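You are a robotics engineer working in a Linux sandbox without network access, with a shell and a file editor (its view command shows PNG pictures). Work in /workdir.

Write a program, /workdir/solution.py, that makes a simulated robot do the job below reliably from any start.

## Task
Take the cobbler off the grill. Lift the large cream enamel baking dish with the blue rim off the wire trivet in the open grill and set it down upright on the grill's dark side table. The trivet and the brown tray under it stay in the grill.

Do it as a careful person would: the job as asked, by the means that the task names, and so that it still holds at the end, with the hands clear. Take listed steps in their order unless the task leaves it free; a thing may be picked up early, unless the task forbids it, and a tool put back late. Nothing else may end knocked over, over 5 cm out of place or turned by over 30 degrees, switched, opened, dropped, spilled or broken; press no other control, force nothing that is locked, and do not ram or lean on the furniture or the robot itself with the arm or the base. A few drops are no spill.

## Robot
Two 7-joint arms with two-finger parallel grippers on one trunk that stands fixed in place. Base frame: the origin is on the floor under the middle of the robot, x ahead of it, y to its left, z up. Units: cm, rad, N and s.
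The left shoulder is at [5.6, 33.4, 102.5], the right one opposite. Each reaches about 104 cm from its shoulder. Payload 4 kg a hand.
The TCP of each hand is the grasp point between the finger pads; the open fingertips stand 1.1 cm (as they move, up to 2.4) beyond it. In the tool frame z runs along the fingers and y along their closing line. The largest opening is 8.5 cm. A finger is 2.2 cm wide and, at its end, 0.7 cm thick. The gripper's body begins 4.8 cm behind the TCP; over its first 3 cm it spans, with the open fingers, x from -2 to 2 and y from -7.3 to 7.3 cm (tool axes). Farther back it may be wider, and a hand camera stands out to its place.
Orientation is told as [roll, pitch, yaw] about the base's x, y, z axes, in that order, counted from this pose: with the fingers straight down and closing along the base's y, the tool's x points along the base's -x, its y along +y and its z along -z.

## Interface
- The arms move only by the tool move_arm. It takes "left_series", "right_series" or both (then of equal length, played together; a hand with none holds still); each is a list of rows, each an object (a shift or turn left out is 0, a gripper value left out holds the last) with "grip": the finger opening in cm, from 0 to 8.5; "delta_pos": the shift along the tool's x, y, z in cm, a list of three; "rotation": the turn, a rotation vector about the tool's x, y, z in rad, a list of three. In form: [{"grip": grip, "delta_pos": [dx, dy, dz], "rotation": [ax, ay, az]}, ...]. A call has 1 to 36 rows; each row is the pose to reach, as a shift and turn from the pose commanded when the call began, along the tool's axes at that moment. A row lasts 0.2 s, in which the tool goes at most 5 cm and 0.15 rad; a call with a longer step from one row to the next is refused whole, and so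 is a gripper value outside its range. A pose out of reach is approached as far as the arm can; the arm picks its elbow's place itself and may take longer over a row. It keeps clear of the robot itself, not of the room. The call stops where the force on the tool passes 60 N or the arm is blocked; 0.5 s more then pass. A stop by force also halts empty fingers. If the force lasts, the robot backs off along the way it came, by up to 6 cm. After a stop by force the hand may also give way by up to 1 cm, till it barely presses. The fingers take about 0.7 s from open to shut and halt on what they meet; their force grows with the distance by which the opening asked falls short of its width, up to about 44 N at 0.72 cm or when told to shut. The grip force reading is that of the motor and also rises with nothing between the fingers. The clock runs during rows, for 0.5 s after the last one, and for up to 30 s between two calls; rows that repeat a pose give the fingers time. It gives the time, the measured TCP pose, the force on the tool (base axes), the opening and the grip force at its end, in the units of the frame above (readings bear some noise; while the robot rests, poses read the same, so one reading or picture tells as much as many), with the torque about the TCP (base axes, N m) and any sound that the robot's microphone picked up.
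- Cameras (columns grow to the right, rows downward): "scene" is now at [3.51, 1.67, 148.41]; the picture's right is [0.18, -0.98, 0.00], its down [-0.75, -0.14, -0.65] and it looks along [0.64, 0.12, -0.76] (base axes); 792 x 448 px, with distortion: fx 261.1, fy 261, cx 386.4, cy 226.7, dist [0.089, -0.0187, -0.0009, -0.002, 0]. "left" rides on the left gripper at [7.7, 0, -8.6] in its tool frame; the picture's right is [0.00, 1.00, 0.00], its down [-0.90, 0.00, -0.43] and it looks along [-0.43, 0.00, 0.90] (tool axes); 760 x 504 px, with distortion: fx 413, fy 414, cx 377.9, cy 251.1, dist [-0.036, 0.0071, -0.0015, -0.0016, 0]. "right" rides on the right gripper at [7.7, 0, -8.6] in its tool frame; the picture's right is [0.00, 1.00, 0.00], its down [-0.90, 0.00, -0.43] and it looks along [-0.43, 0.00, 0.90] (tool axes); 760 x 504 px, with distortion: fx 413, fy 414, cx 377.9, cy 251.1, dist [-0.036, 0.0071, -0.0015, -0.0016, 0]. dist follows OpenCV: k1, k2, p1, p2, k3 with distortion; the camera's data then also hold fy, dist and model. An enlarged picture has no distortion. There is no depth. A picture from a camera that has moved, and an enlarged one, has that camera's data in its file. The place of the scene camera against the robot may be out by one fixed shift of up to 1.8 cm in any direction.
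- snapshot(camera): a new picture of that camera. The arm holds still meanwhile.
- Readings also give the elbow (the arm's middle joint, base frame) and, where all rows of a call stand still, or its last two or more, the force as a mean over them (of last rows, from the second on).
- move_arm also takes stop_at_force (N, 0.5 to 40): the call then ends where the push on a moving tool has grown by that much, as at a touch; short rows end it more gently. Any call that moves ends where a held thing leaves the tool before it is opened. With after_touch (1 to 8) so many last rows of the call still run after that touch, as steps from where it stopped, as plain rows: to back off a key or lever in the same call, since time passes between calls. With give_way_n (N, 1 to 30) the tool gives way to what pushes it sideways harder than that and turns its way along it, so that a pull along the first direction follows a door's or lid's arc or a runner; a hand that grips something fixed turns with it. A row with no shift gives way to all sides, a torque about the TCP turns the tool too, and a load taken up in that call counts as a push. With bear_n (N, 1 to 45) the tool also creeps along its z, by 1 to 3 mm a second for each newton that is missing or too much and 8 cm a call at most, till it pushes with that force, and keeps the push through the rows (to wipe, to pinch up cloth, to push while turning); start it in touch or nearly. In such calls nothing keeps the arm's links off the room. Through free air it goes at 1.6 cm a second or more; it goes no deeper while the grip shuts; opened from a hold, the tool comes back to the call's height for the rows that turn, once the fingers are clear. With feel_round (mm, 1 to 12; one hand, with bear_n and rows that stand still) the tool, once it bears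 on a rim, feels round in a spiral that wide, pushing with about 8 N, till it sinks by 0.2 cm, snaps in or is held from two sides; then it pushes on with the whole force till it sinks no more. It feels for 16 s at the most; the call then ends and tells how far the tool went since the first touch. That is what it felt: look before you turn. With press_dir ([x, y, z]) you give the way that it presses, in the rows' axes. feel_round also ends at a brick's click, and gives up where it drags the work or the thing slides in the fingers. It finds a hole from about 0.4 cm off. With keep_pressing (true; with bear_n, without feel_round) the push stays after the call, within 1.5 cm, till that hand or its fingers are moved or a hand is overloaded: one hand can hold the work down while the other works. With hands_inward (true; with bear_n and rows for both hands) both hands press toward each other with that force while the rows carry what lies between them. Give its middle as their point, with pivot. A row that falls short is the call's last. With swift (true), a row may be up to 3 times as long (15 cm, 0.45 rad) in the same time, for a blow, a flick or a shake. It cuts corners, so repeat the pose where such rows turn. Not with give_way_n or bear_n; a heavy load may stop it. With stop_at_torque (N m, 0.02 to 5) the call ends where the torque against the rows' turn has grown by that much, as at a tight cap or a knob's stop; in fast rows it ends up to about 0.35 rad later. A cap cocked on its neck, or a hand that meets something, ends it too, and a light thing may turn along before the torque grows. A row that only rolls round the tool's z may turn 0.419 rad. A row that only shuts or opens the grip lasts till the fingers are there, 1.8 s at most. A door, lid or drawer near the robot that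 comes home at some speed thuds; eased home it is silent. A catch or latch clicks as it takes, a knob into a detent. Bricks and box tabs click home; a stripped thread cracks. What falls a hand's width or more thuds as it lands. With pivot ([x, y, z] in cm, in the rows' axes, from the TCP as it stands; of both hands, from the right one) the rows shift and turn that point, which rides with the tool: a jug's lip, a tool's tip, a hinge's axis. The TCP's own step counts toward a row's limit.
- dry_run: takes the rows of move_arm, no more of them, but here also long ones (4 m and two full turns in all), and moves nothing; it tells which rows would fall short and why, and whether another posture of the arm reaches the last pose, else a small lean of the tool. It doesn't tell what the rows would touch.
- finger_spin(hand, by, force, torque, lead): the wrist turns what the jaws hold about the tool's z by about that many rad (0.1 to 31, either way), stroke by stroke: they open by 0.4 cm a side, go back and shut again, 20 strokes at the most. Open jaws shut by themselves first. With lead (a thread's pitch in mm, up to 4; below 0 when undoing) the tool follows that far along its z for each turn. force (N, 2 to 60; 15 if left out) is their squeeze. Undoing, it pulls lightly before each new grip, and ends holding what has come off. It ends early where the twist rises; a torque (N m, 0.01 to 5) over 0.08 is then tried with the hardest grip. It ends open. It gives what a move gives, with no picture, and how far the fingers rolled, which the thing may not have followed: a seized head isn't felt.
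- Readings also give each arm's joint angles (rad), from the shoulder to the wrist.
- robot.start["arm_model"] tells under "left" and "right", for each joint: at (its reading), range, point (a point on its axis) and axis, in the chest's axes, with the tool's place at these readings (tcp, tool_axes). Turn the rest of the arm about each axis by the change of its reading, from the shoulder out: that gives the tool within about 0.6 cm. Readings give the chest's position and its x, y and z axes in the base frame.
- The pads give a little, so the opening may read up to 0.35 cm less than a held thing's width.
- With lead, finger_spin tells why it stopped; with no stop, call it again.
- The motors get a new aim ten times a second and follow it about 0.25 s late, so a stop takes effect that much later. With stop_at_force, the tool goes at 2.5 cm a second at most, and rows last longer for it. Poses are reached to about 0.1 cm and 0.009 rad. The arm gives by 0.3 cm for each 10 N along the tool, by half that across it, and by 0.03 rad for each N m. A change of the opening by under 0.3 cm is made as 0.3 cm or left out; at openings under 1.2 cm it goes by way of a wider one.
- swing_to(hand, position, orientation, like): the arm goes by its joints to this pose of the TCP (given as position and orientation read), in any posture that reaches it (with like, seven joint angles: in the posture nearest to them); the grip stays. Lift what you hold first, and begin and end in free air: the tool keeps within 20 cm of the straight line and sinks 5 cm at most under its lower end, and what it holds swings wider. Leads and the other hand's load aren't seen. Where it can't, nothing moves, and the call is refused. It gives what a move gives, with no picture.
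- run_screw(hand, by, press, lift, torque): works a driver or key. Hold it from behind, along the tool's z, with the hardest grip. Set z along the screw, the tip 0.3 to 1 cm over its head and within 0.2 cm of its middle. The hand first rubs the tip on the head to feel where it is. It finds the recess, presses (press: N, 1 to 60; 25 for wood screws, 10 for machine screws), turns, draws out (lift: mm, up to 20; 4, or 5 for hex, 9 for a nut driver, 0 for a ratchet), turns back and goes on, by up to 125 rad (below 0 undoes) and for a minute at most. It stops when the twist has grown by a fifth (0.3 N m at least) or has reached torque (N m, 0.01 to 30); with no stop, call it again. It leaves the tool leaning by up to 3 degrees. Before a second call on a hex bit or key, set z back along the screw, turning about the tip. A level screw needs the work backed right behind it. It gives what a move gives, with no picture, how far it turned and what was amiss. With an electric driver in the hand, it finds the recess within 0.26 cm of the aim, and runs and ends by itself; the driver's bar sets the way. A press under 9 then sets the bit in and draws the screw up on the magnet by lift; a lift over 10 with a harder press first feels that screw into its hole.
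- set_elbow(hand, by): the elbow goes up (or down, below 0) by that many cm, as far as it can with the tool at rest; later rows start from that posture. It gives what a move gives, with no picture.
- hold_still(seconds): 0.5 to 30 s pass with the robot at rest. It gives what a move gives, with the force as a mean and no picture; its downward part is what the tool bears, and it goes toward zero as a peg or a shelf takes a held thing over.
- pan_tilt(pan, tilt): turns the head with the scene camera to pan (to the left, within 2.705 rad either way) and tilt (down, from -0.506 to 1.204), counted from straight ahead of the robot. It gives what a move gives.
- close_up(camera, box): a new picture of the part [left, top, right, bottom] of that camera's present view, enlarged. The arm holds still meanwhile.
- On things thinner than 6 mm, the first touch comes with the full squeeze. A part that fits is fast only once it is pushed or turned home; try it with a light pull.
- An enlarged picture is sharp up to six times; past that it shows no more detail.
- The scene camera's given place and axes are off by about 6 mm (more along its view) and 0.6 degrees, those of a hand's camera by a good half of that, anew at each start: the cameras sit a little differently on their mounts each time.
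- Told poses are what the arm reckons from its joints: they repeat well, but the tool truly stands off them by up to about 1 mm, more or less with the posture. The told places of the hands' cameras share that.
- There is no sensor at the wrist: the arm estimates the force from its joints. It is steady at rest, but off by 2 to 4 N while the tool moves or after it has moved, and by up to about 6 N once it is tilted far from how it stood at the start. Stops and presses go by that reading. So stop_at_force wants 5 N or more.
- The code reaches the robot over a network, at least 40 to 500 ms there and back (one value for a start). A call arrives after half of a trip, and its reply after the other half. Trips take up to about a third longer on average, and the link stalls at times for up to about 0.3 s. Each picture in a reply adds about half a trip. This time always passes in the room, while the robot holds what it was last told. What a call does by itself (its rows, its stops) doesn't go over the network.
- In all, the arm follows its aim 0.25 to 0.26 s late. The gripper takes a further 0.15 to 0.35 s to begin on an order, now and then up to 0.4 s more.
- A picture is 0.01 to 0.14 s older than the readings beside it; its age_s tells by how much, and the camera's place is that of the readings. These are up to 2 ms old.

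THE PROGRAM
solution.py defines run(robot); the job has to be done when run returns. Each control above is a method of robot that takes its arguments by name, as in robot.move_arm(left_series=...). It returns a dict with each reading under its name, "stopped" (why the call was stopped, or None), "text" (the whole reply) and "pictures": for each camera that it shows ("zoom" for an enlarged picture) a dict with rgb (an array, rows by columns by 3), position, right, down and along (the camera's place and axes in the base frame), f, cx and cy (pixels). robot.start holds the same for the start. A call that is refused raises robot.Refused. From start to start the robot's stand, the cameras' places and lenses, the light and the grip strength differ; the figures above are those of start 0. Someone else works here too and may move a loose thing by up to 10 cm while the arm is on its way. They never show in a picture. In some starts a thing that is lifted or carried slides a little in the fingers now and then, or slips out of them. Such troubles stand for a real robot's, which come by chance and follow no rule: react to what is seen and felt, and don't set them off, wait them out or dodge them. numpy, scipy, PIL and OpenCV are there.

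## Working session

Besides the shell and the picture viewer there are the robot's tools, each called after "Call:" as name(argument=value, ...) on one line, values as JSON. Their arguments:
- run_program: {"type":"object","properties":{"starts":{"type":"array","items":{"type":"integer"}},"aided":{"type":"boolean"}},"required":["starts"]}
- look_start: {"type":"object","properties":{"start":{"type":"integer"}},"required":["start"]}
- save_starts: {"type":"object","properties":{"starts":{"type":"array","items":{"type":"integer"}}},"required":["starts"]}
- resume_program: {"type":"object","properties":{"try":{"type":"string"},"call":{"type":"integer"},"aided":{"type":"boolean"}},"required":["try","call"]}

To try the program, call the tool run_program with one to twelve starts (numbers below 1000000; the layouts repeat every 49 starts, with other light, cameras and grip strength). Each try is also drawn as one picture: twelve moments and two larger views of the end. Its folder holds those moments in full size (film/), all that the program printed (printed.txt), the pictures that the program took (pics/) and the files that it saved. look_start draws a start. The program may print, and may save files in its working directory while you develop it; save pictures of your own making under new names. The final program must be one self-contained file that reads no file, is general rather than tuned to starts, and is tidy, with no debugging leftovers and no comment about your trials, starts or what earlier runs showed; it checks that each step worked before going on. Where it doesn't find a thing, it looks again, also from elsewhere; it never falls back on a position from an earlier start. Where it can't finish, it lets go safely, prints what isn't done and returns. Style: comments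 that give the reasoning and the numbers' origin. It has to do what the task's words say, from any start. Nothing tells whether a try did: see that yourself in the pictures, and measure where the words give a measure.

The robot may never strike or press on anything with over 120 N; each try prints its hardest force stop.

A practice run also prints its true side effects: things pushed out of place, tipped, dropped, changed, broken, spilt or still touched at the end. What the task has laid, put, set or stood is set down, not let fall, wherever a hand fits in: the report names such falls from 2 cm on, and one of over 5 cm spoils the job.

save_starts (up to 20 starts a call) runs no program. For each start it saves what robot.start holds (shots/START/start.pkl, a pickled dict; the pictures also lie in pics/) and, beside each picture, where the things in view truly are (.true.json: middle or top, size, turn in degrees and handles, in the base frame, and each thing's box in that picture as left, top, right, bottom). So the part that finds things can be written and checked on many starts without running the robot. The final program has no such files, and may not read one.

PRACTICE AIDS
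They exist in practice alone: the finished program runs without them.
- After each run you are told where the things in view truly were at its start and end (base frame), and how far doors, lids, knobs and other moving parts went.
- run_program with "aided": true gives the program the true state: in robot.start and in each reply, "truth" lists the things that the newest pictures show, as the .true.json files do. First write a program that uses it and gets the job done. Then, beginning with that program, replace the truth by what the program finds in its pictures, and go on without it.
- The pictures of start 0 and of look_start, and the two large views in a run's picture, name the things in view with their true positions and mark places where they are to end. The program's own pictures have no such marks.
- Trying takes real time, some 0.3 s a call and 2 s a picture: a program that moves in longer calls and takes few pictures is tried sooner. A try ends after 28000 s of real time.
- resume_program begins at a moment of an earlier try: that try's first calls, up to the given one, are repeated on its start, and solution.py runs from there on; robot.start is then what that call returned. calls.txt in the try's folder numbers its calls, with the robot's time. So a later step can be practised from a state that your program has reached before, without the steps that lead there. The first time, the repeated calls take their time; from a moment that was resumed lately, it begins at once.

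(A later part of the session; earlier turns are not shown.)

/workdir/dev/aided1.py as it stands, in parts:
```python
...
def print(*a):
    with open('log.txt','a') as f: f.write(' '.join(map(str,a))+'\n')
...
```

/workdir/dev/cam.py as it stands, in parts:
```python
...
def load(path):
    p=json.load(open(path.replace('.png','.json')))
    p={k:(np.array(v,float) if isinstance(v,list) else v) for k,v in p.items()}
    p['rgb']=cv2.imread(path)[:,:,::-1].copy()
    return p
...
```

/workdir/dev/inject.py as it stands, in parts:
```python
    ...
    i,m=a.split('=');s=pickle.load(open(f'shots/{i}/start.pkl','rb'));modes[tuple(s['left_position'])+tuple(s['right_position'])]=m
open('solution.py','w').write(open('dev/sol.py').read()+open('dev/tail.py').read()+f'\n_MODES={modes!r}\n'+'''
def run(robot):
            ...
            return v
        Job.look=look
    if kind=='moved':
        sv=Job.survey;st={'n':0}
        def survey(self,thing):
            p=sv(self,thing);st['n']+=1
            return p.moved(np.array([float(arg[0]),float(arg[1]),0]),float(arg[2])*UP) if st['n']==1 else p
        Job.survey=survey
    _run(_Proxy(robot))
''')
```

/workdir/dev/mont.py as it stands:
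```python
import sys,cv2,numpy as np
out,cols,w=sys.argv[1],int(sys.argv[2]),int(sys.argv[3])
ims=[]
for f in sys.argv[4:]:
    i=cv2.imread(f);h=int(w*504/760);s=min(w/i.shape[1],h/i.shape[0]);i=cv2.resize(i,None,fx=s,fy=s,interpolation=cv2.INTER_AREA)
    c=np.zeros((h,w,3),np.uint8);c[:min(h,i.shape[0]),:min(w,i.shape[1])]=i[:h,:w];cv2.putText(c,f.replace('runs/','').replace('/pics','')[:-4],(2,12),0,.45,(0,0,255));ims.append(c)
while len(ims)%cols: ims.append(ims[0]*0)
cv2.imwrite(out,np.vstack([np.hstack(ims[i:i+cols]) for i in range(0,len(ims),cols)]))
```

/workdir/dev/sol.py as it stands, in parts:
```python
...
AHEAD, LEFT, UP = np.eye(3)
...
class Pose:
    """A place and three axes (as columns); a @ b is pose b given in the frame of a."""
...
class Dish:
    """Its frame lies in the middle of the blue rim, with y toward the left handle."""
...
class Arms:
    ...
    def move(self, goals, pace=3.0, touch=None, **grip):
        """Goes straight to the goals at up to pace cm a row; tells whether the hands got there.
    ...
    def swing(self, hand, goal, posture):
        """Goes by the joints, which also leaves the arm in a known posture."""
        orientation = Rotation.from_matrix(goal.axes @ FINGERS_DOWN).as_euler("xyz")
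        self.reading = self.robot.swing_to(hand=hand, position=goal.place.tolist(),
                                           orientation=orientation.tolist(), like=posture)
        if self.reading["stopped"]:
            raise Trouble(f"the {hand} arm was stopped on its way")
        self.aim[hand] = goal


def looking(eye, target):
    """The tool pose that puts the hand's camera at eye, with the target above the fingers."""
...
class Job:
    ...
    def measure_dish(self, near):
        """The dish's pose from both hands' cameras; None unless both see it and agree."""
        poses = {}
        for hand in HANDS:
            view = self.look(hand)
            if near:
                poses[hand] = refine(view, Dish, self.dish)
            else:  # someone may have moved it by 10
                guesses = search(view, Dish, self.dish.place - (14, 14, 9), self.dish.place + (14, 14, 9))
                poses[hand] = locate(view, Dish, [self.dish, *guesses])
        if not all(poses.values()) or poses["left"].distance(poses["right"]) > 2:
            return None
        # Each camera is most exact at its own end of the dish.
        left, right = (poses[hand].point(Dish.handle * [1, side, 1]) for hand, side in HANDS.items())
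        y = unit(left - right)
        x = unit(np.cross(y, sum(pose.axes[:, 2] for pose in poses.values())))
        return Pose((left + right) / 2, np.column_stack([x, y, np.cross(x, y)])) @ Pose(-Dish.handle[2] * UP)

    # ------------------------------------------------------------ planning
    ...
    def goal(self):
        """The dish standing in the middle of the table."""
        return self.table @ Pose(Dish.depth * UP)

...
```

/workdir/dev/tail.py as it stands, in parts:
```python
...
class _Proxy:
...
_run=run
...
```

```bash
cd /workdir && python - <<'EOF'
import pickle,json,numpy as np
np.set_printoptions(suppress=True,precision=1,linewidth=200)
for i in list(range(49))+[49,50,98]:
    s=pickle.load(open(f'shots/{i}/start.pkl','rb'))
    print(i,np.array(s['left_position']).round().astype(int),np.array(s['left_joint angles'])[[0,1,2,6]],np.array(s['right_position']).round().astype(int),np.array(s['right_joint angles'])[[0,1,2,6]])
EOF
```

```text
0 [ 30  58 111] [-0.8  0.1 -0.  -2.3] [ 43 -17 113] [-0.   0.3 -0.6  2.6]
1 [ 34  55 117] [-0.1  0.1  0.7 -2.4] [ 34 -17 121] [ 0.5  0.  -0.   2.6]
2 [ 32  56 116] [-0.6  0.1  0.1 -2.4] [ 33 -18 120] [ 0.5 -0.   0.   2.6]
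3 [ 30  58 112] [-0.7  0.1  0.1 -2.3] [ 35 -14 119] [0.6 0.1 0.  2.6]
4 [ 32  56 108] [-0.6  0.1  0.1 -2.4] [ 40 -22 112] [-0.7  0.4 -1.4  2.4]
5 [ 30  58 119] [-0.5  0.1  0.3 -2.3] [ 34 -16 119] [ 0.5  0.  -0.   2.6]
6 [ 33  55 111] [-0.5  0.1  0.2 -2.4] [ 42 -19 115] [-0.3  0.3 -0.9  2.6]
7 [ 32  56 115] [-0.7  0.1  0.1 -2.4] [ 34 -16 120] [0.6 0.  0.1 2.6]
8 [ 30  58 111] [-0.8  0.1  0.1 -2.3] [ 35 -14 118] [ 0.6  0.1 -0.   2.6]
9 [ 32  56 117] [-0.3  0.1  0.5 -2.3] [ 40 -22 113] [-0.6  0.3 -1.2  2.6]
10 [ 30  58 111] [-0.8  0.1  0.  -2.3] [ 44 -13 114] [ 0.1  0.3 -0.5  2.5]
11 [ 34  54 115] [-0.5  0.1  0.2 -2.5] [ 41 -20 114] [-0.4  0.3 -1.   2.6]
12 [ 32  56 117] [-0.3  0.1  0.5 -2.4] [ 35 -14 117] [ 0.6  0.1 -0.   2.6]
13 [ 30  58 112] [-0.8  0.1 -0.  -2.3] [ 43 -15 112] [-0.   0.3 -0.7  2.5]
14 [ 32  56 113] [-0.7  0.1  0.1 -2.4] [ 35 -13 116] [ 0.6  0.1 -0.   2.6]
15 [ 30  58 112] [-0.7  0.1  0.1 -2.3] [ 44 -14 113] [ 0.1  0.3 -0.6  2.5]
16 [ 34  54 115] [-0.4  0.1  0.3 -2.5] [ 34 -16 118] [0.5 0.  0.  2.6]
17 [ 32  56 113] [-0.6  0.1  0.1 -2.4] [ 43 -16 111] [-0.   0.3 -0.6  2.6]
18 [ 30  58 118] [-0.5  0.1  0.4 -2.3] [ 36 -11 119] [ 0.6  0.1 -0.1  2.5]
19 [ 32  56 111] [-0.7  0.1  0.1 -2.4] [ 40 -22 112] [-0.7  0.4 -1.4  2.4]
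20 [ 34  55 118] [-0.2  0.1  0.5 -2.4] [ 40 -23 116] [ 2.3 -0.4  1.6  2.5]
21 [ 32  56 117] [-0.2  0.1  0.6 -2.3] [ 35 -13 115] [ 0.2  0.1 -0.5  2.5]
22 [ 30  58 118] [-0.5  0.1  0.3 -2.3] [ 43 -17 110] [-0.2  0.3 -0.8  2.5]
23 [ 32  56 118] [-0.3  0.1  0.5 -2.3] [ 34 -16 118] [0.5 0.  0.  2.6]
24 [ 34  54 118] [-0.1  0.1  0.7 -2.4] [ 33 -17 120] [ 0.5  0.  -0.   2.6]
25 [ 32  56 112] [-0.6  0.1  0.1 -2.4] [ 35 -13 118] [ 0.6  0.1 -0.   2.5]
26 [ 30  58 117] [-0.4  0.1  0.5 -2.3] [ 36 -10 117] [0.7 0.2 0.  2.5]
27 [ 32  56 114] [-0.6  0.1  0.2 -2.4] [ 43 -17 110] [-0.2  0.3 -0.8  2.5]
28 [ 32  56 117] [-0.2  0.1  0.6 -2.3] [ 34 -15 119] [ 0.5  0.1 -0.   2.6]
29 [ 30  58 118] [-0.4  0.1  0.5 -2.3] [ 43 -15 112] [ 0.   0.3 -0.6  2.5]
30 [ 32  56 115] [-0.6  0.1  0.1 -2.4] [ 41 -21 114] [-0.5  0.3 -1.2  2.5]
31 [ 32  56 112] [-0.7  0.1  0.1 -2.4] [ 40 -23 114] [-0.6  0.3 -1.2  2.6]
32 [ 30  58 120] [-0.4  0.1  0.4 -2.3] [ 43 -17 114] [-0.   0.2 -0.6  2.6]
33 [ 32  56 117] [-0.2  0.1  0.6 -2.3] [ 34 -17 117] [ 0.3  0.  -0.2  2.6]
34 [ 32  56 115] [-0.8  0.1 -0.1 -2.4] [ 33 -17 120] [0.6 0.  0.1 2.6]
35 [ 30  58 111] [-0.8  0.1  0.  -2.3] [ 35 -15 120] [ 0.6  0.1 -0.   2.6]
36 [ 32  56 111] [-0.7  0.1  0.1 -2.4] [ 40 -23 117] [ 2.3 -0.3  1.6  2.5]
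37 [ 32  56 120] [-0.4  0.1  0.4 -2.4] [ 40 -23 116] [-0.7  0.3 -1.3  2.5]
38 [ 30  58 111] [-1.   0.1 -0.3 -2.4] [ 43 -16 111] [-0.1  0.3 -0.7  2.5]
39 [ 32  56 116] [-0.6  0.1  0.1 -2.4] [ 35 -14 117] [ 0.6  0.1 -0.   2.6]
40 [ 32  56 115] [-0.6  0.1  0.1 -2.4] [ 34 -15 117] [ 0.5  0.1 -0.   2.6]
41 [ 30  58 115] [-0.9  0.1 -0.2 -2.3] [ 36 -10 119] [ 0.6  0.2 -0.   2.5]
42 [ 32  56 113] [-0.8  0.1 -0.  -2.4] [ 40 -22 114] [-0.6  0.3 -1.2  2.6]
43 [ 30  58 112] [-0.6  0.1  0.2 -2.3] [ 44 -14 112] [ 0.   0.3 -0.6  2.5]
44 [ 32  56 111] [-0.7  0.1  0.1 -2.4] [ 35 -14 117] [ 0.6  0.1 -0.   2.6]
45 [ 32  56 108] [-0.6  0.1  0.1 -2.4] [ 34 -15 121] [0.6 0.1 0.  2.6]
46 [ 32  56 118] [-0.4  0.1  0.4 -2.4] [ 43 -16 115] [ 0.   0.3 -0.5  2.6]
47 [ 32  56 119] [-0.3  0.1  0.5 -2.3] [ 34 -15 119] [0.6 0.1 0.  2.6]
48 [ 43  15 108] [-0.1  0.3 -0.7  2.5] [ 42 -20 113] [-0.3  0.3 -0.9  2.6]
49 [ 30  58 118] [-0.2  0.1  0.7 -2.3] [ 43 -16 112] [-0.   0.3 -0.6  2.6]
50 [ 33  54 110] [-0.5  0.1  0.2 -2.5] [ 42 -19 114] [-0.3  0.3 -0.9  2.6]
98 [ 30  58 115] [-0.7  0.1  0.2 -2.3] [ 36 -10 118] [ 0.6  0.2 -0.   2.5]
```

```bash
cd /workdir && python - <<'EOF'
s=open('dev/sol.py').read()
def rep(a,b):
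    global s
    assert s.count(a)==1,a
    s=s.replace(a,b)
rep('''        self.reading = self.robot.swing_to(hand=hand, position=goal.place.tolist(),
                                           orientation=orientation.tolist(), like=posture)
        if self.reading["stopped"]:
''','''        try:
            self.reading = self.robot.swing_to(hand=hand, position=goal.place.tolist(),
                                               orientation=orientation.tolist(), like=posture)
            self.aim[hand] = goal
        except self.robot.Refused:  # no such way by the joints: go straight, as far as that leads
            self.move({hand: goal})
        if self.reading["stopped"]:
''')
rep('''stopped on its way")
        self.aim[hand] = goal
''','''stopped on its way")
''')
rep('''        return Pose((left + right) / 2, np.column_stack([x, y, np.cross(x, y)])) @ Pose(-Dish.handle[2] * UP)
''','''        between_handles = Pose((left + right) / 2, np.column_stack([x, y, np.cross(x, y)]))
        return between_handles @ Pose(-Dish.handle[2] * UP)
''')
open('dev/sol.py','w').write(s)
t=open('dev/inject.py').read()
t=t.replace("    _run(_Proxy(robot))\n'''","""    px=_Proxy(robot)
    if kind=='refuse':
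        sw=px.swing_to;st={'n':0}
        def swing_to(**kw):
            st['n']+=1
            if str(st['n']) in arg: kw['position']=[300,0,100]
            return sw(**kw)
        px.swing_to=swing_to
    _run(px)
'''""")
open('dev/inject.py','w').write(t)
EOF
python dev/inject.py 20=refuse:1,2 5=refuse:3,4 && python -c "import solution"
```

```text
(no output)
```

Call:
run_program(starts=[20,5], aided=true)

```text
start 20: the program ran to its end; ended at 96 s after 38 calls; force stops 0; side effects: none; picture: runs/015_start20/film.png
truly, at the start (base frame, cm): large enamel baking dish middle [70.5, 22.8, 96.1], turned -90.0 degrees; grill side table top [70.0, -36.0, 88.5], turned -90.0 degrees; main burner knob middle [43.6, -14.4, 84.8], turned to 0.0 degrees (shut 0.0, open 160.0); side table bolt middle [49.6, -29.1, 83.2], slid to -0.0 (shut 0.0, open 8.6); igniter button middle [45.0, 55.0, 81.2], slid to -0.0 (shut 0.0, open 0.6); middle burner knob middle [43.3, -7.9, 79.5], turned to 0.0 degrees (shut 0.0, open 160.0); folding side table middle [70.2, -36.1, 86.4], turned to 0.2 degrees (shut 88.0, open 0.0)
truly, at the end (base frame, cm): large enamel baking dish middle [69.8, -36.1, 92.0], turned -90.0 degrees; grill side table top [70.0, -36.0, 88.5], turned -90.0 degrees; cast-iron grate middle [70.5, 3.6, 88.2], turned -90.0 degrees; main burner knob middle [43.6, -14.4, 84.8], turned to 0.0 degrees (shut 0.0, open 160.0); middle burner knob middle [43.3, -7.9, 79.5], turned to 0.0 degrees (shut 0.0, open 160.0); side table bolt middle [49.6, -29.1, 83.2], slid to 0.0 (shut 0.0, open 8.6); folding side table middle [70.2, -36.1, 86.4], turned to 0.2 degrees (shut 88.0, open 0.0); roasting trivet middle [70.5, 22.8, 90.9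], turned -90.0 degrees; heat-shield tray middle [70.5, 22.8, 89.6], turned -90.0 degrees
truly, parts that move: main burner knob turns from 0 (shut) to 160 (open) degrees: 0 at the start, 0 to 0 on the way, 0 at the end; side table bolt slides from 0 (shut) to 86 (open) mm: -0 at the start, -0 to -0 on the way, 0 at the end; igniter button slides from 0 (shut) to 6 (open) mm: -0 at the start, -0 to -0 on the way, -0 at the end; middle burner knob turns from 0 (shut) to 160 (open) degrees: 0 at the start, 0 to 0 on the way, 0 at the end; folding side table turns from 88 (shut) to 0 (open) degrees: 0.2 at the start, 0.2 to 0.3 on the way, 0.2 at the end; grease drawer slides from 0 (shut) to 240 (open) mm: 0 at the start, 0 to 0 on the way, 0 at the end; grill lid turns from 0 (shut) to 88 (open) degrees: 88 at the start, 88 to 88 on the way, 88 at the end; gas regulator switch turns from 0 (shut) to 90 (open) degrees: 0 at the start, 0 to 0 on the way, 0 at the end
Done: the dish stands on the side table and the hands are clear.

start 5: the program ran to its end; ended at 93 s after 37 calls; force stops 0; side effects: none; picture: runs/015_start5/film.png
truly, at the start (base frame, cm): large enamel baking dish middle [75.5, 32.8, 96.1], turned -90.0 degrees; grill side table top [75.0, -26.0, 88.5], turned -90.0 degrees; main burner knob middle [48.6, -4.4, 84.8], turned to 0.0 degrees (shut 0.0, open 160.0); side table bolt middle [54.6, -19.1, 83.2], slid to -0.0 (shut 0.0, open 8.6); igniter button middle [50.0, 65.0, 81.2], slid to -0.0 (shut 0.0, open 0.6)
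truly, at the end (base frame, cm): large enamel baking dish middle [75.4, -26.1, 92.0], turned -90.0 degrees; grill side table top [75.0, -26.0, 88.5], turned -90.0 degrees; cast-iron grate middle [75.5, 13.6, 88.2], turned -90.0 degrees; main burner knob middle [48.6, -4.4, 84.8], turned to 0.0 degrees (shut 0.0, open 160.0); middle burner knob middle [48.3, 2.1, 79.5], turned to 0.0 degrees (shut 0.0, open 160.0); side table bolt middle [54.6, -19.1, 83.2], slid to 0.0 (shut 0.0, open 8.6); folding side table middle [75.2, -26.1, 86.4], turned to 0.2 degrees (shut 88.0, open 0.0); roasting trivet middle [75.5, 32.8, 90.9], turned -90.0 degrees; heat-shield tray middle [75.5, 32.8, 89.6], turned -90.0 degrees
truly, parts that move: main burner knob turns from 0 (shut) to 160 (open) degrees: 0 at the start, 0 to 0 on the way, 0 at the end; side table bolt slides from 0 (shut) to 86 (open) mm: -0 at the start, -0 to -0 on the way, 0 at the end; igniter button slides from 0 (shut) to 6 (open) mm: -0 at the start, -0 to -0 on the way, -0 at the end; middle burner knob turns from 0 (shut) to 160 (open) degrees: 0 at the start, 0 to 0 on the way, 0 at the end; folding side table turns from 88 (shut) to 0 (open) degrees: 0.2 at the start, 0.2 to 0.2 on the way, 0.2 at the end; grease drawer slides from 0 (shut) to 240 (open) mm: 0 at the start, 0 to 0 on the way, 0 at the end; grill lid turns from 0 (shut) to 88 (open) degrees: 88 at the start, 88 to 88 on the way, 88 at the end; gas regulator switch turns from 0 (shut) to 90 (open) degrees: 0 at the start, 0 to 0 on the way, 0 at the end
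Done: the dish stands on the side table and the hands are clear.
```

```bash
cd /workdir && grep -c REFUSED runs/015_*/log.txt; cp dev/sol.py solution.py && python -c "import solution" && grep -nE "open\(|truth|_log|import" solution.py; md5sum solution.py
```

```text
runs/015_start20/log.txt:2
runs/015_start5/log.txt:2
9:from itertools import chain, product
11:import cv2
12:import numpy as np
13:from scipy.optimize import least_squares
14:from scipy.spatial.transform import Rotation
c9dc4e0d022f445ec5dd20bee0bb0dab  solution.py
```

Call:
run_program(starts=[1005,1006,1007,1008,1009,1010,1011,1012,1013,1014,1015,1016])

```text
start 1005: the program ran to its end; ended at 91 s after 34 calls; force stops 0; side effects: none; picture: runs/016_start1005/film.png
truly, at the start (base frame, cm): large enamel baking dish middle [65.5, 27.8, 96.1], turned -90.0 degrees; grill side table top [65.0, -31.0, 88.5], turned -90.0 degrees; main burner knob middle [38.6, -9.4, 84.8], turned to 0.0 degrees (shut 0.0, open 160.0); igniter button middle [40.0, 60.0, 81.2], slid to -0.0 (shut 0.0, open 0.6); side table bolt middle [44.6, -24.1, 83.2], slid to -0.0 (shut 0.0, open 8.6); middle burner knob middle [38.3, -2.9, 79.5], turned to 0.0 degrees (shut 0.0, open 160.0)
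truly, at the end (base frame, cm): large enamel baking dish middle [65.0, -31.5, 92.0], turned -91.0 degrees; grill side table top [65.0, -31.0, 88.5], turned -90.0 degrees; cast-iron grate middle [65.5, 8.6, 88.2], turned -90.0 degrees; main burner knob middle [38.6, -9.4, 84.8], turned to 0.0 degrees (shut 0.0, open 160.0); middle burner knob middle [38.3, -2.9, 79.5], turned to 0.0 degrees (shut 0.0, open 160.0); side table bolt middle [44.6, -24.1, 83.2], slid to 0.0 (shut 0.0, open 8.6); folding side table middle [65.2, -31.1, 86.4], turned to 0.2 degrees (shut 88.0, open 0.0); roasting trivet middle [65.5, 27.8, 90.9], turned -90.0 degrees; heat-shield tray middle [65.5, 27.8, 89.6], turned -90.0 degrees
truly, parts that move: main burner knob turns from 0 (shut) to 160 (open) degrees: 0 at the start, 0 to 0 on the way, 0 at the end; igniter button slides from 0 (shut) to 6 (open) mm: -0 at the start, -0 to -0 on the way, -0 at the end; side table bolt slides from 0 (shut) to 86 (open) mm: -0 at the start, -0 to -0 on the way, 0 at the end; middle burner knob turns from 0 (shut) to 160 (open) degrees: 0 at the start, 0 to 0 on the way, 0 at the end; folding side table turns from 88 (shut) to 0 (open) degrees: 0.2 at the start, 0.2 to 0.2 on the way, 0.2 at the end; grease drawer slides from 0 (shut) to 240 (open) mm: 0 at the start, 0 to 0 on the way, 0 at the end; grill lid turns from 0 (shut) to 88 (open) degrees: 88 at the start, 88 to 88 on the way, 88 at the end; gas regulator switch turns from 0 (shut) to 90 (open) degrees: 0 at the start, 0 to 0 on the way, 0 at the end
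Done: the dish stands on the side table and the hands are clear.

start 1006: the program ran to its end; ended at 93 s after 38 calls; force stops 0; side effects: none; picture: runs/016_start1006/film.png
truly, at the start (base frame, cm): large enamel baking dish middle [70.5, 32.8, 96.1], turned -90.0 degrees; grill side table top [70.0, -26.0, 88.5], turned -90.0 degrees; main burner knob middle [43.6, -4.4, 84.8], turned to 0.0 degrees (shut 0.0, open 160.0); side table bolt middle [49.6, -19.1, 83.2], slid to -0.0 (shut 0.0, open 8.6); igniter button middle [45.0, 65.0, 81.2], slid to -0.0 (shut 0.0, open 0.6); middle burner knob middle [43.3, 2.1, 79.5], turned to 0.0 degrees (shut 0.0, open 160.0)
truly, at the end (base frame, cm): large enamel baking dish middle [69.9, -25.9, 92.0], turned -90.0 degrees; grill side table top [70.0, -26.0, 88.5], turned -90.0 degrees; cast-iron grate middle [70.5, 13.6, 88.2], turned -90.0 degrees; main burner knob middle [43.6, -4.4, 84.8], turned to 0.0 degrees (shut 0.0, open 160.0); middle burner knob middle [43.3, 2.1, 79.5], turned to 0.0 degrees (shut 0.0, open 160.0); side table bolt middle [49.6, -19.1, 83.2], slid to 0.0 (shut 0.0, open 8.6); folding side table middle [70.2, -26.1, 86.4], turned to 0.2 degrees (shut 88.0, open 0.0); roasting trivet middle [70.5, 32.8, 90.9], turned -90.0 degrees; heat-shield tray middle [70.5, 32.8, 89.6], turned -90.0 degrees
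truly, parts that move: main burner knob turns from 0 (shut) to 160 (open) degrees: 0 at the start, 0 to 0 on the way, 0 at the end; side table bolt slides from 0 (shut) to 86 (open) mm: -0 at the start, -0 to -0 on the way, 0 at the end; igniter button slides from 0 (shut) to 6 (open) mm: -0 at the start, -0 to -0 on the way, -0 at the end; middle burner knob turns from 0 (shut) to 160 (open) degrees: 0 at the start, 0 to 0 on the way, 0 at the end; folding side table turns from 88 (shut) to 0 (open) degrees: 0.2 at the start, 0.2 to 0.2 on the way, 0.2 at the end; grease drawer slides from 0 (shut) to 240 (open) mm: 0 at the start, 0 to 0 on the way, 0 at the end; grill lid turns from 0 (shut) to 88 (open) degrees: 88 at the start, 88 to 88 on the way, 88 at the end; gas regulator switch turns from 0 (shut) to 90 (open) degrees: 0 at the start, 0 to 0 on the way, 0 at the end
Done: the dish stands on the side table and the hands are clear.

start 1007: the program ran to its end; ended at 98 s after 35 calls; force stops 0; side effects: none; picture: runs/016_start1007/film.png
truly, at the start (base frame, cm): large enamel baking dish middle [70.5, 27.8, 96.1], turned -90.0 degrees; grill side table top [70.0, -31.0, 88.5], turned -90.0 degrees; main burner knob middle [43.6, -9.4, 84.8], turned to 0.0 degrees (shut 0.0, open 160.0); side table bolt middle [49.6, -24.1, 83.2], slid to -0.0 (shut 0.0, open 8.6); igniter button middle [45.0, 60.0, 81.2], slid to -0.0 (shut 0.0, open 0.6); middle burner knob middle [43.3, -2.9, 79.5], turned to 0.0 degrees (shut 0.0, open 160.0)
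truly, at the end (base frame, cm): large enamel baking dish middle [70.0, -30.9, 92.0], turned -89.0 degrees; grill side table top [70.0, -31.0, 88.5], turned -90.0 degrees; cast-iron grate middle [70.5, 8.6, 88.2], turned -90.0 degrees; main burner knob middle [43.6, -9.4, 84.8], turned to 0.0 degrees (shut 0.0, open 160.0); middle burner knob middle [43.3, -2.9, 79.5], turned to 0.0 degrees (shut 0.0, open 160.0); side table bolt middle [49.6, -24.1, 83.2], slid to 0.0 (shut 0.0, open 8.6); folding side table middle [70.2, -31.1, 86.4], turned to 0.2 degrees (shut 88.0, open 0.0); roasting trivet middle [70.5, 27.8, 90.9], turned -90.0 degrees; heat-shield tray middle [70.5, 27.8, 89.6], turned -90.0 degrees
truly, parts that move: main burner knob turns from 0 (shut) to 160 (open) degrees: 0 at the start, 0 to 0 on the way, 0 at the end; side table bolt slides from 0 (shut) to 86 (open) mm: -0 at the start, -0 to -0 on the way, 0 at the end; igniter button slides from 0 (shut) to 6 (open) mm: -0 at the start, -0 to -0 on the way, -0 at the end; middle burner knob turns from 0 (shut) to 160 (open) degrees: 0 at the start, 0 to 0 on the way, 0 at the end; folding side table turns from 88 (shut) to 0 (open) degrees: 0.2 at the start, 0.2 to 0.2 on the way, 0.2 at the end; grease drawer slides from 0 (shut) to 240 (open) mm: 0 at the start, 0 to 0 on the way, 0 at the end; grill lid turns from 0 (shut) to 88 (open) degrees: 88 at the start, 88 to 88 on the way, 88 at the end; gas regulator switch turns from 0 (shut) to 90 (open) degrees: 0 at the start, 0 to 0 on the way, 0 at the end
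Done: the dish stands on the side table and the hands are clear.

start 1008: the program ran to its end; ended at 92 s after 35 calls; force stops 0; side effects: none; picture: runs/016_start1008/film.png
truly, at the start (base frame, cm): large enamel baking dish middle [65.5, 27.8, 96.1], turned -90.0 degrees; grill side table top [65.0, -31.0, 88.5], turned -90.0 degrees; side table bolt middle [44.6, -24.1, 83.2], slid to -0.0 (shut 0.0, open 8.6); main burner knob middle [38.6, -9.4, 84.8], turned to 0.0 degrees (shut 0.0, open 160.0); igniter button middle [40.0, 60.0, 81.2], slid to -0.0 (shut 0.0, open 0.6); folding side table middle [65.2, -31.1, 86.4], turned to 0.2 degrees (shut 88.0, open 0.0); middle burner knob middle [38.3, -2.9, 79.5], turned to 0.0 degrees (shut 0.0, open 160.0); cast-iron grate middle [65.5, 47.0, 88.2], turned -90.0 degrees
truly, at the end (base frame, cm): large enamel baking dish middle [65.0, -31.3, 92.0], turned -89.0 degrees; grill side table top [65.0, -31.0, 88.5], turned -90.0 degrees; cast-iron grate middle [65.5, 8.6, 88.2], turned -90.0 degrees; main burner knob middle [38.6, -9.4, 84.8], turned to 0.0 degrees (shut 0.0, open 160.0); middle burner knob middle [38.3, -2.9, 79.5], turned to 0.0 degrees (shut 0.0, open 160.0); side table bolt middle [44.6, -24.1, 83.2], slid to 0.0 (shut 0.0, open 8.6); folding side table middle [65.2, -31.1, 86.4], turned to 0.2 degrees (shut 88.0, open 0.0); roasting trivet middle [65.5, 27.8, 90.9], turned -90.0 degrees; heat-shield tray middle [65.5, 27.8, 89.6], turned -90.0 degrees
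truly, parts that move: side table bolt slides from 0 (shut) to 86 (open) mm: -0 at the start, -0 to -0 on the way, 0 at the end; main burner knob turns from 0 (shut) to 160 (open) degrees: 0 at the start, 0 to 0 on the way, 0 at the end; igniter button slides from 0 (shut) to 6 (open) mm: -0 at the start, -0 to -0 on the way, -0 at the end; folding side table turns from 88 (shut) to 0 (open) degrees: 0.2 at the start, 0.2 to 0.2 on the way, 0.2 at the end; middle burner knob turns from 0 (shut) to 160 (open) degrees: 0 at the start, 0 to 0 on the way, 0 at the end; grease drawer slides from 0 (shut) to 240 (open) mm: 0 at the start, 0 to 0 on the way, 0 at the end; grill lid turns from 0 (shut) to 88 (open) degrees: 88 at the start, 88 to 88 on the way, 88 at the end; gas regulator switch turns from 0 (shut) to 90 (open) degrees: 0 at the start, 0 to 0 on the way, 0 at the end
Done: the dish stands on the side table and the hands are clear.

start 1009: the program ran to its end; ended at 88 s after 36 calls; force stops 0; side effects: none; picture: runs/016_start1009/film.png
truly, at the start (base frame, cm): large enamel baking dish middle [70.5, 32.8, 96.1], turned -90.0 degrees; grill side table top [70.0, -26.0, 88.5], turned -90.0 degrees; main burner knob middle [43.6, -4.4, 84.8], turned to 0.0 degrees (shut 0.0, open 160.0); side table bolt middle [49.6, -19.1, 83.2], slid to -0.0 (shut 0.0, open 8.6); igniter button middle [45.0, 65.0, 81.2], slid to -0.0 (shut 0.0, open 0.6); middle burner knob middle [43.3, 2.1, 79.5], turned to 0.0 degrees (shut 0.0, open 160.0)
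truly, at the end (base frame, cm): large enamel baking dish middle [69.6, -25.8, 92.0], turned -89.0 degrees; grill side table top [70.0, -26.0, 88.5], turned -90.0 degrees; cast-iron grate middle [70.5, 13.6, 88.2], turned -90.0 degrees; main burner knob middle [43.6, -4.4, 84.8], turned to 0.0 degrees (shut 0.0, open 160.0); middle burner knob middle [43.3, 2.1, 79.5], turned to 0.0 degrees (shut 0.0, open 160.0); side table bolt middle [49.6, -19.1, 83.2], slid to 0.0 (shut 0.0, open 8.6); folding side table middle [70.2, -26.1, 86.4], turned to 0.2 degrees (shut 88.0, open 0.0); roasting trivet middle [70.5, 32.8, 90.9], turned -90.0 degrees; heat-shield tray middle [70.5, 32.8, 89.6], turned -90.0 degrees
truly, parts that move: main burner knob turns from 0 (shut) to 160 (open) degrees: 0 at the start, 0 to 0 on the way, 0 at the end; side table bolt slides from 0 (shut) to 86 (open) mm: -0 at the start, -0 to -0 on the way, 0 at the end; igniter button slides from 0 (shut) to 6 (open) mm: -0 at the start, -0 to -0 on the way, -0 at the end; middle burner knob turns from 0 (shut) to 160 (open) degrees: 0 at the start, 0 to 0 on the way, 0 at the end; folding side table turns from 88 (shut) to 0 (open) degrees: 0.2 at the start, 0.2 to 0.3 on the way, 0.2 at the end; grease drawer slides from 0 (shut) to 240 (open) mm: 0 at the start, 0 to 0 on the way, 0 at the end; grill lid turns from 0 (shut) to 88 (open) degrees: 88 at the start, 88 to 88 on the way, 88 at the end; gas regulator switch turns from 0 (shut) to 90 (open) degrees: 0 at the start, 0 to 0 on the way, 0 at the end
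Done: the dish stands on the side table and the hands are clear.

start 1010: the program ran to its end; ended at 90 s after 36 calls; force stops 0; side effects: none; picture: runs/016_start1010/film.png
truly, at the start (base frame, cm): large enamel baking dish middle [70.5, 27.8, 96.1], turned -90.0 degrees; grill side table top [70.0, -31.0, 88.5], turned -90.0 degrees; main burner knob middle [43.6, -9.4, 84.8], turned to 0.0 degrees (shut 0.0, open 160.0); igniter button middle [45.0, 60.0, 81.2], slid to -0.0 (shut 0.0, open 0.6); side table bolt middle [49.6, -24.1, 83.2], slid to -0.0 (shut 0.0, open 8.6); middle burner knob middle [43.3, -2.9, 79.5], turned to 0.0 degrees (shut 0.0, open 160.0)
truly, at the end (base frame, cm): large enamel baking dish middle [70.1, -31.1, 92.0], turned -90.0 degrees; grill side table top [70.0, -31.0, 88.5], turned -90.0 degrees; cast-iron grate middle [70.5, 8.6, 88.2], turned -90.0 degrees; main burner knob middle [43.6, -9.4, 84.8], turned to 0.0 degrees (shut 0.0, open 160.0); middle burner knob middle [43.3, -2.9, 79.5], turned to 0.0 degrees (shut 0.0, open 160.0); side table bolt middle [49.6, -24.1, 83.2], slid to 0.01 (shut 0.0, open 8.6); folding side table middle [70.2, -31.1, 86.4], turned to 0.2 degrees (shut 88.0, open 0.0); roasting trivet middle [70.5, 27.8, 90.9], turned -90.0 degrees; heat-shield tray middle [70.5, 27.8, 89.6], turned -90.0 degrees
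truly, parts that move: main burner knob turns from 0 (shut) to 160 (open) degrees: 0 at the start, 0 to 0 on the way, 0 at the end; igniter button slides from 0 (shut) to 6 (open) mm: -0 at the start, -0 to -0 on the way, -0 at the end; side table bolt slides from 0 (shut) to 86 (open) mm: -0 at the start, -0 to 0.1 on the way, 0.1 at the end; middle burner knob turns from 0 (shut) to 160 (open) degrees: 0 at the start, 0 to 0 on the way, 0 at the end; folding side table turns from 88 (shut) to 0 (open) degrees: 0.2 at the start, 0.2 to 0.3 on the way, 0.2 at the end; grease drawer slides from 0 (shut) to 240 (open) mm: 0 at the start, 0 to 0 on the way, 0 at the end; grill lid turns from 0 (shut) to 88 (open) degrees: 88 at the start, 88 to 88 on the way, 88 at the end; gas regulator switch turns from 0 (shut) to 90 (open) degrees: 0 at the start, 0 to 0 on the way, 0 at the end
Done: the dish stands on the side table and the hands are clear.

start 1011: the program ran to its end; ended at 92 s after 37 calls; force stops 0; side effects: none; picture: runs/016_start1011/film.png
truly, at the start (base frame, cm): large enamel baking dish middle [65.5, 27.8, 96.1], turned -90.0 degrees; grill side table top [65.0, -31.0, 88.5], turned -90.0 degrees; main burner knob middle [38.7, -9.4, 84.8], turned to 0.0 degrees (shut 0.0, open 160.0); igniter button middle [40.0, 60.0, 81.2], slid to -0.0 (shut 0.0, open 0.6); side table bolt middle [44.6, -24.1, 83.2], slid to -0.0 (shut 0.0, open 8.6); middle burner knob middle [38.3, -2.9, 79.5], turned to 0.0 degrees (shut 0.0, open 160.0); cast-iron grate middle [65.5, 47.0, 88.2], turned -90.0 degrees
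truly, at the end (base frame, cm): large enamel baking dish middle [64.8, -30.7, 92.0], turned -90.0 degrees; grill side table top [65.0, -31.0, 88.5], turned -90.0 degrees; cast-iron grate middle [65.5, 8.6, 88.2], turned -90.0 degrees; main burner knob middle [38.7, -9.4, 84.8], turned to 0.0 degrees (shut 0.0, open 160.0); middle burner knob middle [38.3, -2.9, 79.5], turned to 0.0 degrees (shut 0.0, open 160.0); side table bolt middle [44.6, -24.1, 83.2], slid to 0.0 (shut 0.0, open 8.6); folding side table middle [65.2, -31.1, 86.4], turned to 0.2 degrees (shut 88.0, open 0.0); roasting trivet middle [65.5, 27.8, 90.9], turned -90.0 degrees; heat-shield tray middle [65.5, 27.8, 89.6], turned -90.0 degrees
truly, parts that move: main burner knob turns from 0 (shut) to 160 (open) degrees: 0 at the start, 0 to 0 on the way, 0 at the end; igniter button slides from 0 (shut) to 6 (open) mm: -0 at the start, -0 to -0 on the way, -0 at the end; side table bolt slides from 0 (shut) to 86 (open) mm: -0 at the start, -0 to -0 on the way, 0 at the end; middle burner knob turns from 0 (shut) to 160 (open) degrees: 0 at the start, 0 to 0 on the way, 0 at the end; folding side table turns from 88 (shut) to 0 (open) degrees: 0.2 at the start, 0.2 to 0.2 on the way, 0.2 at the end; grease drawer slides from 0 (shut) to 240 (open) mm: 0 at the start, 0 to 0 on the way, 0 at the end; grill lid turns from 0 (shut) to 88 (open) degrees: 88 at the start, 88 to 88 on the way, 88 at the end; gas regulator switch turns from 0 (shut) to 90 (open) degrees: 0 at the start, 0 to 0 on the way, 0 at the end
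Done: the dish stands on the side table and the hands are clear.

start 1012: the program ran to its end; ended at 93 s after 36 calls; force stops 0; side effects: none; picture: runs/016_start1012/film.png
truly, at the start (base frame, cm): large enamel baking dish middle [70.5, 32.8, 96.1], turned -90.0 degrees; grill side table top [70.0, -26.0, 88.5], turned -90.0 degrees; main burner knob middle [43.6, -4.4, 84.8], turned to 0.0 degrees (shut 0.0, open 160.0); side table bolt middle [49.6, -19.1, 83.2], slid to -0.0 (shut 0.0, open 8.6); middle burner knob middle [43.3, 2.1, 79.5], turned to 0.0 degrees (shut 0.0, open 160.0); folding side table middle [70.2, -26.1, 86.4], turned to 0.2 degrees (shut 88.0, open 0.0); igniter button middle [45.0, 65.0, 81.2], slid to -0.0 (shut 0.0, open 0.6)
truly, at the end (base frame, cm): large enamel baking dish middle [70.2, -26.2, 92.0], turned -89.0 degrees; grill side table top [70.0, -26.0, 88.5], turned -90.0 degrees; cast-iron grate middle [70.5, 13.6, 88.2], turned -90.0 degrees; main burner knob middle [43.6, -4.4, 84.8], turned to 0.0 degrees (shut 0.0, open 160.0); middle burner knob middle [43.3, 2.1, 79.5], turned to 0.0 degrees (shut 0.0, open 160.0); side table bolt middle [49.6, -19.1, 83.2], slid to 0.01 (shut 0.0, open 8.6); folding side table middle [70.2, -26.1, 86.4], turned to 0.2 degrees (shut 88.0, open 0.0); roasting trivet middle [70.5, 32.8, 90.9], turned -90.0 degrees; heat-shield tray middle [70.5, 32.8, 89.6], turned -90.0 degrees
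truly, parts that move: main burner knob turns from 0 (shut) to 160 (open) degrees: 0 at the start, 0 to 0 on the way, 0 at the end; side table bolt slides from 0 (shut) to 86 (open) mm: -0 at the start, -0 to 0.1 on the way, 0.1 at the end; middle burner knob turns from 0 (shut) to 160 (open) degrees: 0 at the start, 0 to 0 on the way, 0 at the end; folding side table turns from 88 (shut) to 0 (open) degrees: 0.2 at the start, 0.2 to 0.3 on the way, 0.2 at the end; igniter button slides from 0 (shut) to 6 (open) mm: -0 at the start, -0 to -0 on the way, -0 at the end; grease drawer slides from 0 (shut) to 240 (open) mm: 0 at the start, 0 to 0 on the way, 0 at the end; grill lid turns from 0 (shut) to 88 (open) degrees: 88 at the start, 88 to 88 on the way, 88 at the end; gas regulator switch turns from 0 (shut) to 90 (open) degrees: 0 at the start, 0 to 0 on the way, 0 at the end
Done: the dish stands on the side table and the hands are clear.

start 1013: the program ran to its end; ended at 95 s after 36 calls; force stops 0; side effects: none; picture: runs/016_start1013/film.png
truly, at the start (base frame, cm): large enamel baking dish middle [70.5, 27.8, 96.1], turned -90.0 degrees; grill side table top [70.0, -31.0, 88.5], turned -90.0 degrees; main burner knob middle [43.6, -9.4, 84.8], turned to 0.0 degrees (shut 0.0, open 160.0); side table bolt middle [49.6, -24.1, 83.2], slid to -0.0 (shut 0.0, open 8.6); igniter button middle [45.0, 60.0, 81.2], slid to -0.0 (shut 0.0, open 0.6); middle burner knob middle [43.3, -2.9, 79.5], turned to 0.0 degrees (shut 0.0, open 160.0); folding side table middle [70.2, -31.1, 86.4], turned to 0.2 degrees (shut 88.0, open 0.0)
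truly, at the end (base frame, cm): large enamel baking dish middle [69.6, -30.9, 92.0], turned -90.0 degrees; grill side table top [70.0, -31.0, 88.5], turned -90.0 degrees; cast-iron grate middle [70.5, 8.6, 88.2], turned -90.0 degrees; main burner knob middle [43.6, -9.4, 84.8], turned to 0.0 degrees (shut 0.0, open 160.0); middle burner knob middle [43.3, -2.9, 79.5], turned to 0.0 degrees (shut 0.0, open 160.0); side table bolt middle [49.6, -24.1, 83.2], slid to 0.01 (shut 0.0, open 8.6); folding side table middle [70.2, -31.1, 86.4], turned to 0.2 degrees (shut 88.0, open 0.0); roasting trivet middle [70.5, 27.8, 90.9], turned -90.0 degrees; heat-shield tray middle [70.5, 27.8, 89.6], turned -90.0 degrees
truly, parts that move: main burner knob turns from 0 (shut) to 160 (open) degrees: 0 at the start, 0 to 0 on the way, 0 at the end; side table bolt slides from 0 (shut) to 86 (open) mm: -0 at the start, -0 to 0.1 on the way, 0.1 at the end; igniter button slides from 0 (shut) to 6 (open) mm: -0 at the start, -0 to -0 on the way, -0 at the end; middle burner knob turns from 0 (shut) to 160 (open) degrees: 0 at the start, 0 to 0 on the way, 0 at the end; folding side table turns from 88 (shut) to 0 (open) degrees: 0.2 at the start, 0.2 to 0.2 on the way, 0.2 at the end; grease drawer slides from 0 (shut) to 240 (open) mm: 0 at the start, 0 to 0 on the way, 0 at the end; grill lid turns from 0 (shut) to 88 (open) degrees: 88 at the start, 88 to 88 on the way, 88 at the end; gas regulator switch turns from 0 (shut) to 90 (open) degrees: 0 at the start, 0 to 0 on the way, 0 at the end
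Done: the dish stands on the side table and the hands are clear.

start 1014: the program ran to its end; ended at 86 s after 34 calls; force stops 0; side effects: none; picture: runs/016_start1014/film.png
truly, at the start (base frame, cm): large enamel baking dish middle [65.5, 27.8, 96.1], turned -90.0 degrees; main burner knob middle [38.6, -9.4, 84.8], turned to 0.0 degrees (shut 0.0, open 160.0); igniter button middle [40.0, 60.0, 81.2], slid to -0.0 (shut 0.0, open 0.6); side table bolt middle [44.6, -24.1, 83.2], slid to -0.0 (shut 0.0, open 8.6); middle burner knob middle [38.3, -2.9, 79.5], turned to 0.0 degrees (shut 0.0, open 160.0); cast-iron grate middle [65.5, 47.0, 88.2], turned -90.0 degrees
truly, at the end (base frame, cm): large enamel baking dish middle [64.2, -30.8, 92.0], turned -90.0 degrees; grill side table top [65.0, -31.0, 88.5], turned -90.0 degrees; cast-iron grate middle [65.5, 8.6, 88.2], turned -90.0 degrees; main burner knob middle [38.6, -9.4, 84.8], turned to 0.0 degrees (shut 0.0, open 160.0); middle burner knob middle [38.3, -2.9, 79.5], turned to 0.0 degrees (shut 0.0, open 160.0); side table bolt middle [44.6, -24.1, 83.2], slid to 0.0 (shut 0.0, open 8.6); folding side table middle [65.2, -31.1, 86.4], turned to 0.2 degrees (shut 88.0, open 0.0); roasting trivet middle [65.5, 27.8, 90.9], turned -90.0 degrees; heat-shield tray middle [65.5, 27.8, 89.6], turned -90.0 degrees
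truly, parts that move: main burner knob turns from 0 (shut) to 160 (open) degrees: 0 at the start, 0 to 0 on the way, 0 at the end; igniter button slides from 0 (shut) to 6 (open) mm: -0 at the start, -0 to -0 on the way, -0 at the end; side table bolt slides from 0 (shut) to 86 (open) mm: -0 at the start, -0 to -0 on the way, 0 at the end; middle burner knob turns from 0 (shut) to 160 (open) degrees: 0 at the start, 0 to 0 on the way, 0 at the end; folding side table turns from 88 (shut) to 0 (open) degrees: 0.2 at the start, 0.2 to 0.2 on the way, 0.2 at the end; grease drawer slides from 0 (shut) to 240 (open) mm: 0 at the start, 0 to 0 on the way, 0 at the end; grill lid turns from 0 (shut) to 88 (open) degrees: 88 at the start, 88 to 88 on the way, 88 at the end; gas regulator switch turns from 0 (shut) to 90 (open) degrees: 0 at the start, 0 to 0 on the way, 0 at the end
Done: the dish stands on the side table and the hands are clear.

start 1015: the program ran to its end; ended at 94 s after 36 calls; force stops 0; side effects: none; picture: runs/016_start1015/film.png
truly, at the start (base frame, cm): large enamel baking dish middle [70.5, 32.8, 96.1], turned -90.0 degrees; grill side table top [70.0, -26.0, 88.5], turned -90.0 degrees; side table bolt middle [49.6, -19.1, 83.2], slid to -0.0 (shut 0.0, open 8.6); main burner knob middle [43.6, -4.4, 84.8], turned to 0.0 degrees (shut 0.0, open 160.0); middle burner knob middle [43.3, 2.1, 79.5], turned to 0.0 degrees (shut 0.0, open 160.0); folding side table middle [70.2, -26.1, 86.4], turned to 0.2 degrees (shut 88.0, open 0.0); igniter button middle [45.0, 65.0, 81.2], slid to -0.0 (shut 0.0, open 0.6)
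truly, at the end (base frame, cm): large enamel baking dish middle [70.4, -26.2, 92.0], turned -91.0 degrees; grill side table top [70.0, -26.0, 88.5], turned -90.0 degrees; cast-iron grate middle [70.5, 13.6, 88.2], turned -90.0 degrees; main burner knob middle [43.6, -4.4, 84.8], turned to 0.0 degrees (shut 0.0, open 160.0); middle burner knob middle [43.3, 2.1, 79.5], turned to 0.0 degrees (shut 0.0, open 160.0); side table bolt middle [49.6, -19.1, 83.2], slid to 0.0 (shut 0.0, open 8.6); folding side table middle [70.2, -26.1, 86.4], turned to 0.2 degrees (shut 88.0, open 0.0); roasting trivet middle [70.5, 32.8, 90.9], turned -90.0 degrees; heat-shield tray middle [70.5, 32.8, 89.6], turned -90.0 degrees
truly, parts that move: side table bolt slides from 0 (shut) to 86 (open) mm: -0 at the start, -0 to -0 on the way, 0 at the end; main burner knob turns from 0 (shut) to 160 (open) degrees: 0 at the start, 0 to 0 on the way, 0 at the end; middle burner knob turns from 0 (shut) to 160 (open) degrees: 0 at the start, 0 to 0 on the way, 0 at the end; folding side table turns from 88 (shut) to 0 (open) degrees: 0.2 at the start, 0.2 to 0.2 on the way, 0.2 at the end; igniter button slides from 0 (shut) to 6 (open) mm: -0 at the start, -0 to -0 on the way, -0 at the end; grease drawer slides from 0 (shut) to 240 (open) mm: 0 at the start, 0 to 0 on the way, 0 at the end; grill lid turns from 0 (shut) to 88 (open) degrees: 88 at the start, 88 to 88 on the way, 88 at the end; gas regulator switch turns from 0 (shut) to 90 (open) degrees: 0 at the start, 0 to 0 on the way, 0 at the end
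Done: the dish stands on the side table and the hands are clear.

start 1016: the program ran to its end; ended at 97 s after 35 calls; force stops 0; side effects: none; picture: runs/016_start1016/film.png
truly, at the start (base frame, cm): large enamel baking dish middle [70.5, 27.8, 96.1], turned -90.0 degrees; grill side table top [70.0, -31.0, 88.5], turned -90.0 degrees; main burner knob middle [43.6, -9.4, 84.8], turned to 0.0 degrees (shut 0.0, open 160.0); igniter button middle [45.0, 60.0, 81.2], slid to -0.0 (shut 0.0, open 0.6); side table bolt middle [49.6, -24.1, 83.2], slid to -0.0 (shut 0.0, open 8.6); middle burner knob middle [43.3, -2.9, 79.5], turned to 0.0 degrees (shut 0.0, open 160.0)
truly, at the end (base frame, cm): large enamel baking dish middle [69.5, -30.8, 92.0], turned -90.0 degrees; grill side table top [70.0, -31.0, 88.5], turned -90.0 degrees; cast-iron grate middle [70.5, 8.6, 88.2], turned -90.0 degrees; main burner knob middle [43.6, -9.4, 84.8], turned to 0.0 degrees (shut 0.0, open 160.0); middle burner knob middle [43.3, -2.9, 79.5], turned to 0.0 degrees (shut 0.0, open 160.0); side table bolt middle [49.6, -24.1, 83.2], slid to 0.0 (shut 0.0, open 8.6); folding side table middle [70.2, -31.1, 86.4], turned to 0.2 degrees (shut 88.0, open 0.0); roasting trivet middle [70.5, 27.8, 90.9], turned -90.0 degrees; heat-shield tray middle [70.5, 27.8, 89.6], turned -90.0 degrees
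truly, parts that move: main burner knob turns from 0 (shut) to 160 (open) degrees: 0 at the start, 0 to 0 on the way, 0 at the end; igniter button slides from 0 (shut) to 6 (open) mm: -0 at the start, -0 to -0 on the way, -0 at the end; side table bolt slides from 0 (shut) to 86 (open) mm: -0 at the start, -0 to -0 on the way, 0 at the end; middle burner knob turns from 0 (shut) to 160 (open) degrees: 0 at the start, 0 to 0 on the way, 0 at the end; folding side table turns from 88 (shut) to 0 (open) degrees: 0.2 at the start, 0.2 to 0.2 on the way, 0.2 at the end; grease drawer slides from 0 (shut) to 240 (open) mm: 0 at the start, 0 to 0 on the way, 0 at the end; grill lid turns from 0 (shut) to 88 (open) degrees: 88 at the start, 88 to 88 on the way, 88 at the end; gas regulator switch turns from 0 (shut) to 90 (open) degrees: 0 at the start, 0 to 0 on the way, 0 at the end
Done: the dish stands on the side table and the hands are clear.
```

```bash
cd /workdir && for d in runs/016_*; do echo -n "$d "; ls $d/pics | grep png | grep -v ^000 | sed 's/.*_//;s/.png//' | tr '\n' ' '; echo; done; cut -c1-110 runs/016_start1006/calls.txt | sed -n 20,40p; python dev/mont.py dev/m0.png 4 400 $(for d in runs/016_*; do ls $d/pics/*_right.png | tail -1; done)
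```

```text
runs/016_start1005 scene zoom scene zoom right left right left right left right 
runs/016_start1006 scene zoom scene zoom right left right left right left right 
runs/016_start1007 scene zoom scene zoom right left right left right left right 
runs/016_start1008 scene zoom scene zoom right left right left right left right 
runs/016_start1009 scene zoom scene zoom right left right left right left right 
runs/016_start1010 scene zoom scene zoom right left right left right left right 
runs/016_start1011 scene zoom scene zoom right left right left right left right 
runs/016_start1012 scene zoom scene zoom right left right left right left right 
runs/016_start1013 scene zoom scene zoom right left right left right left right 
runs/016_start1014 scene zoom scene zoom right left right left right left right 
runs/016_start1015 scene zoom scene zoom right left right left right left right 
runs/016_start1016 scene zoom scene zoom right left right left right left right 
20 43.9 s move_arm
21 45.7 s move_arm
22 49.0 s move_arm
23 53.9 s move_arm
24 58.1 s move_arm
25 62.3 s move_arm
26 66.5 s move_arm
27 70.9 s move_arm
28 75.3 s move_arm
29 77.2 s move_arm
30 78.6 s move_arm
31 80.0 s move_arm
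32 81.4 s move_arm
33 82.8 s move_arm
34 85.5 s move_arm
35 90.0 s move_arm
36 91.8 s move_arm
37 91.9 s snapshot
38 93.1 s snapshot
```

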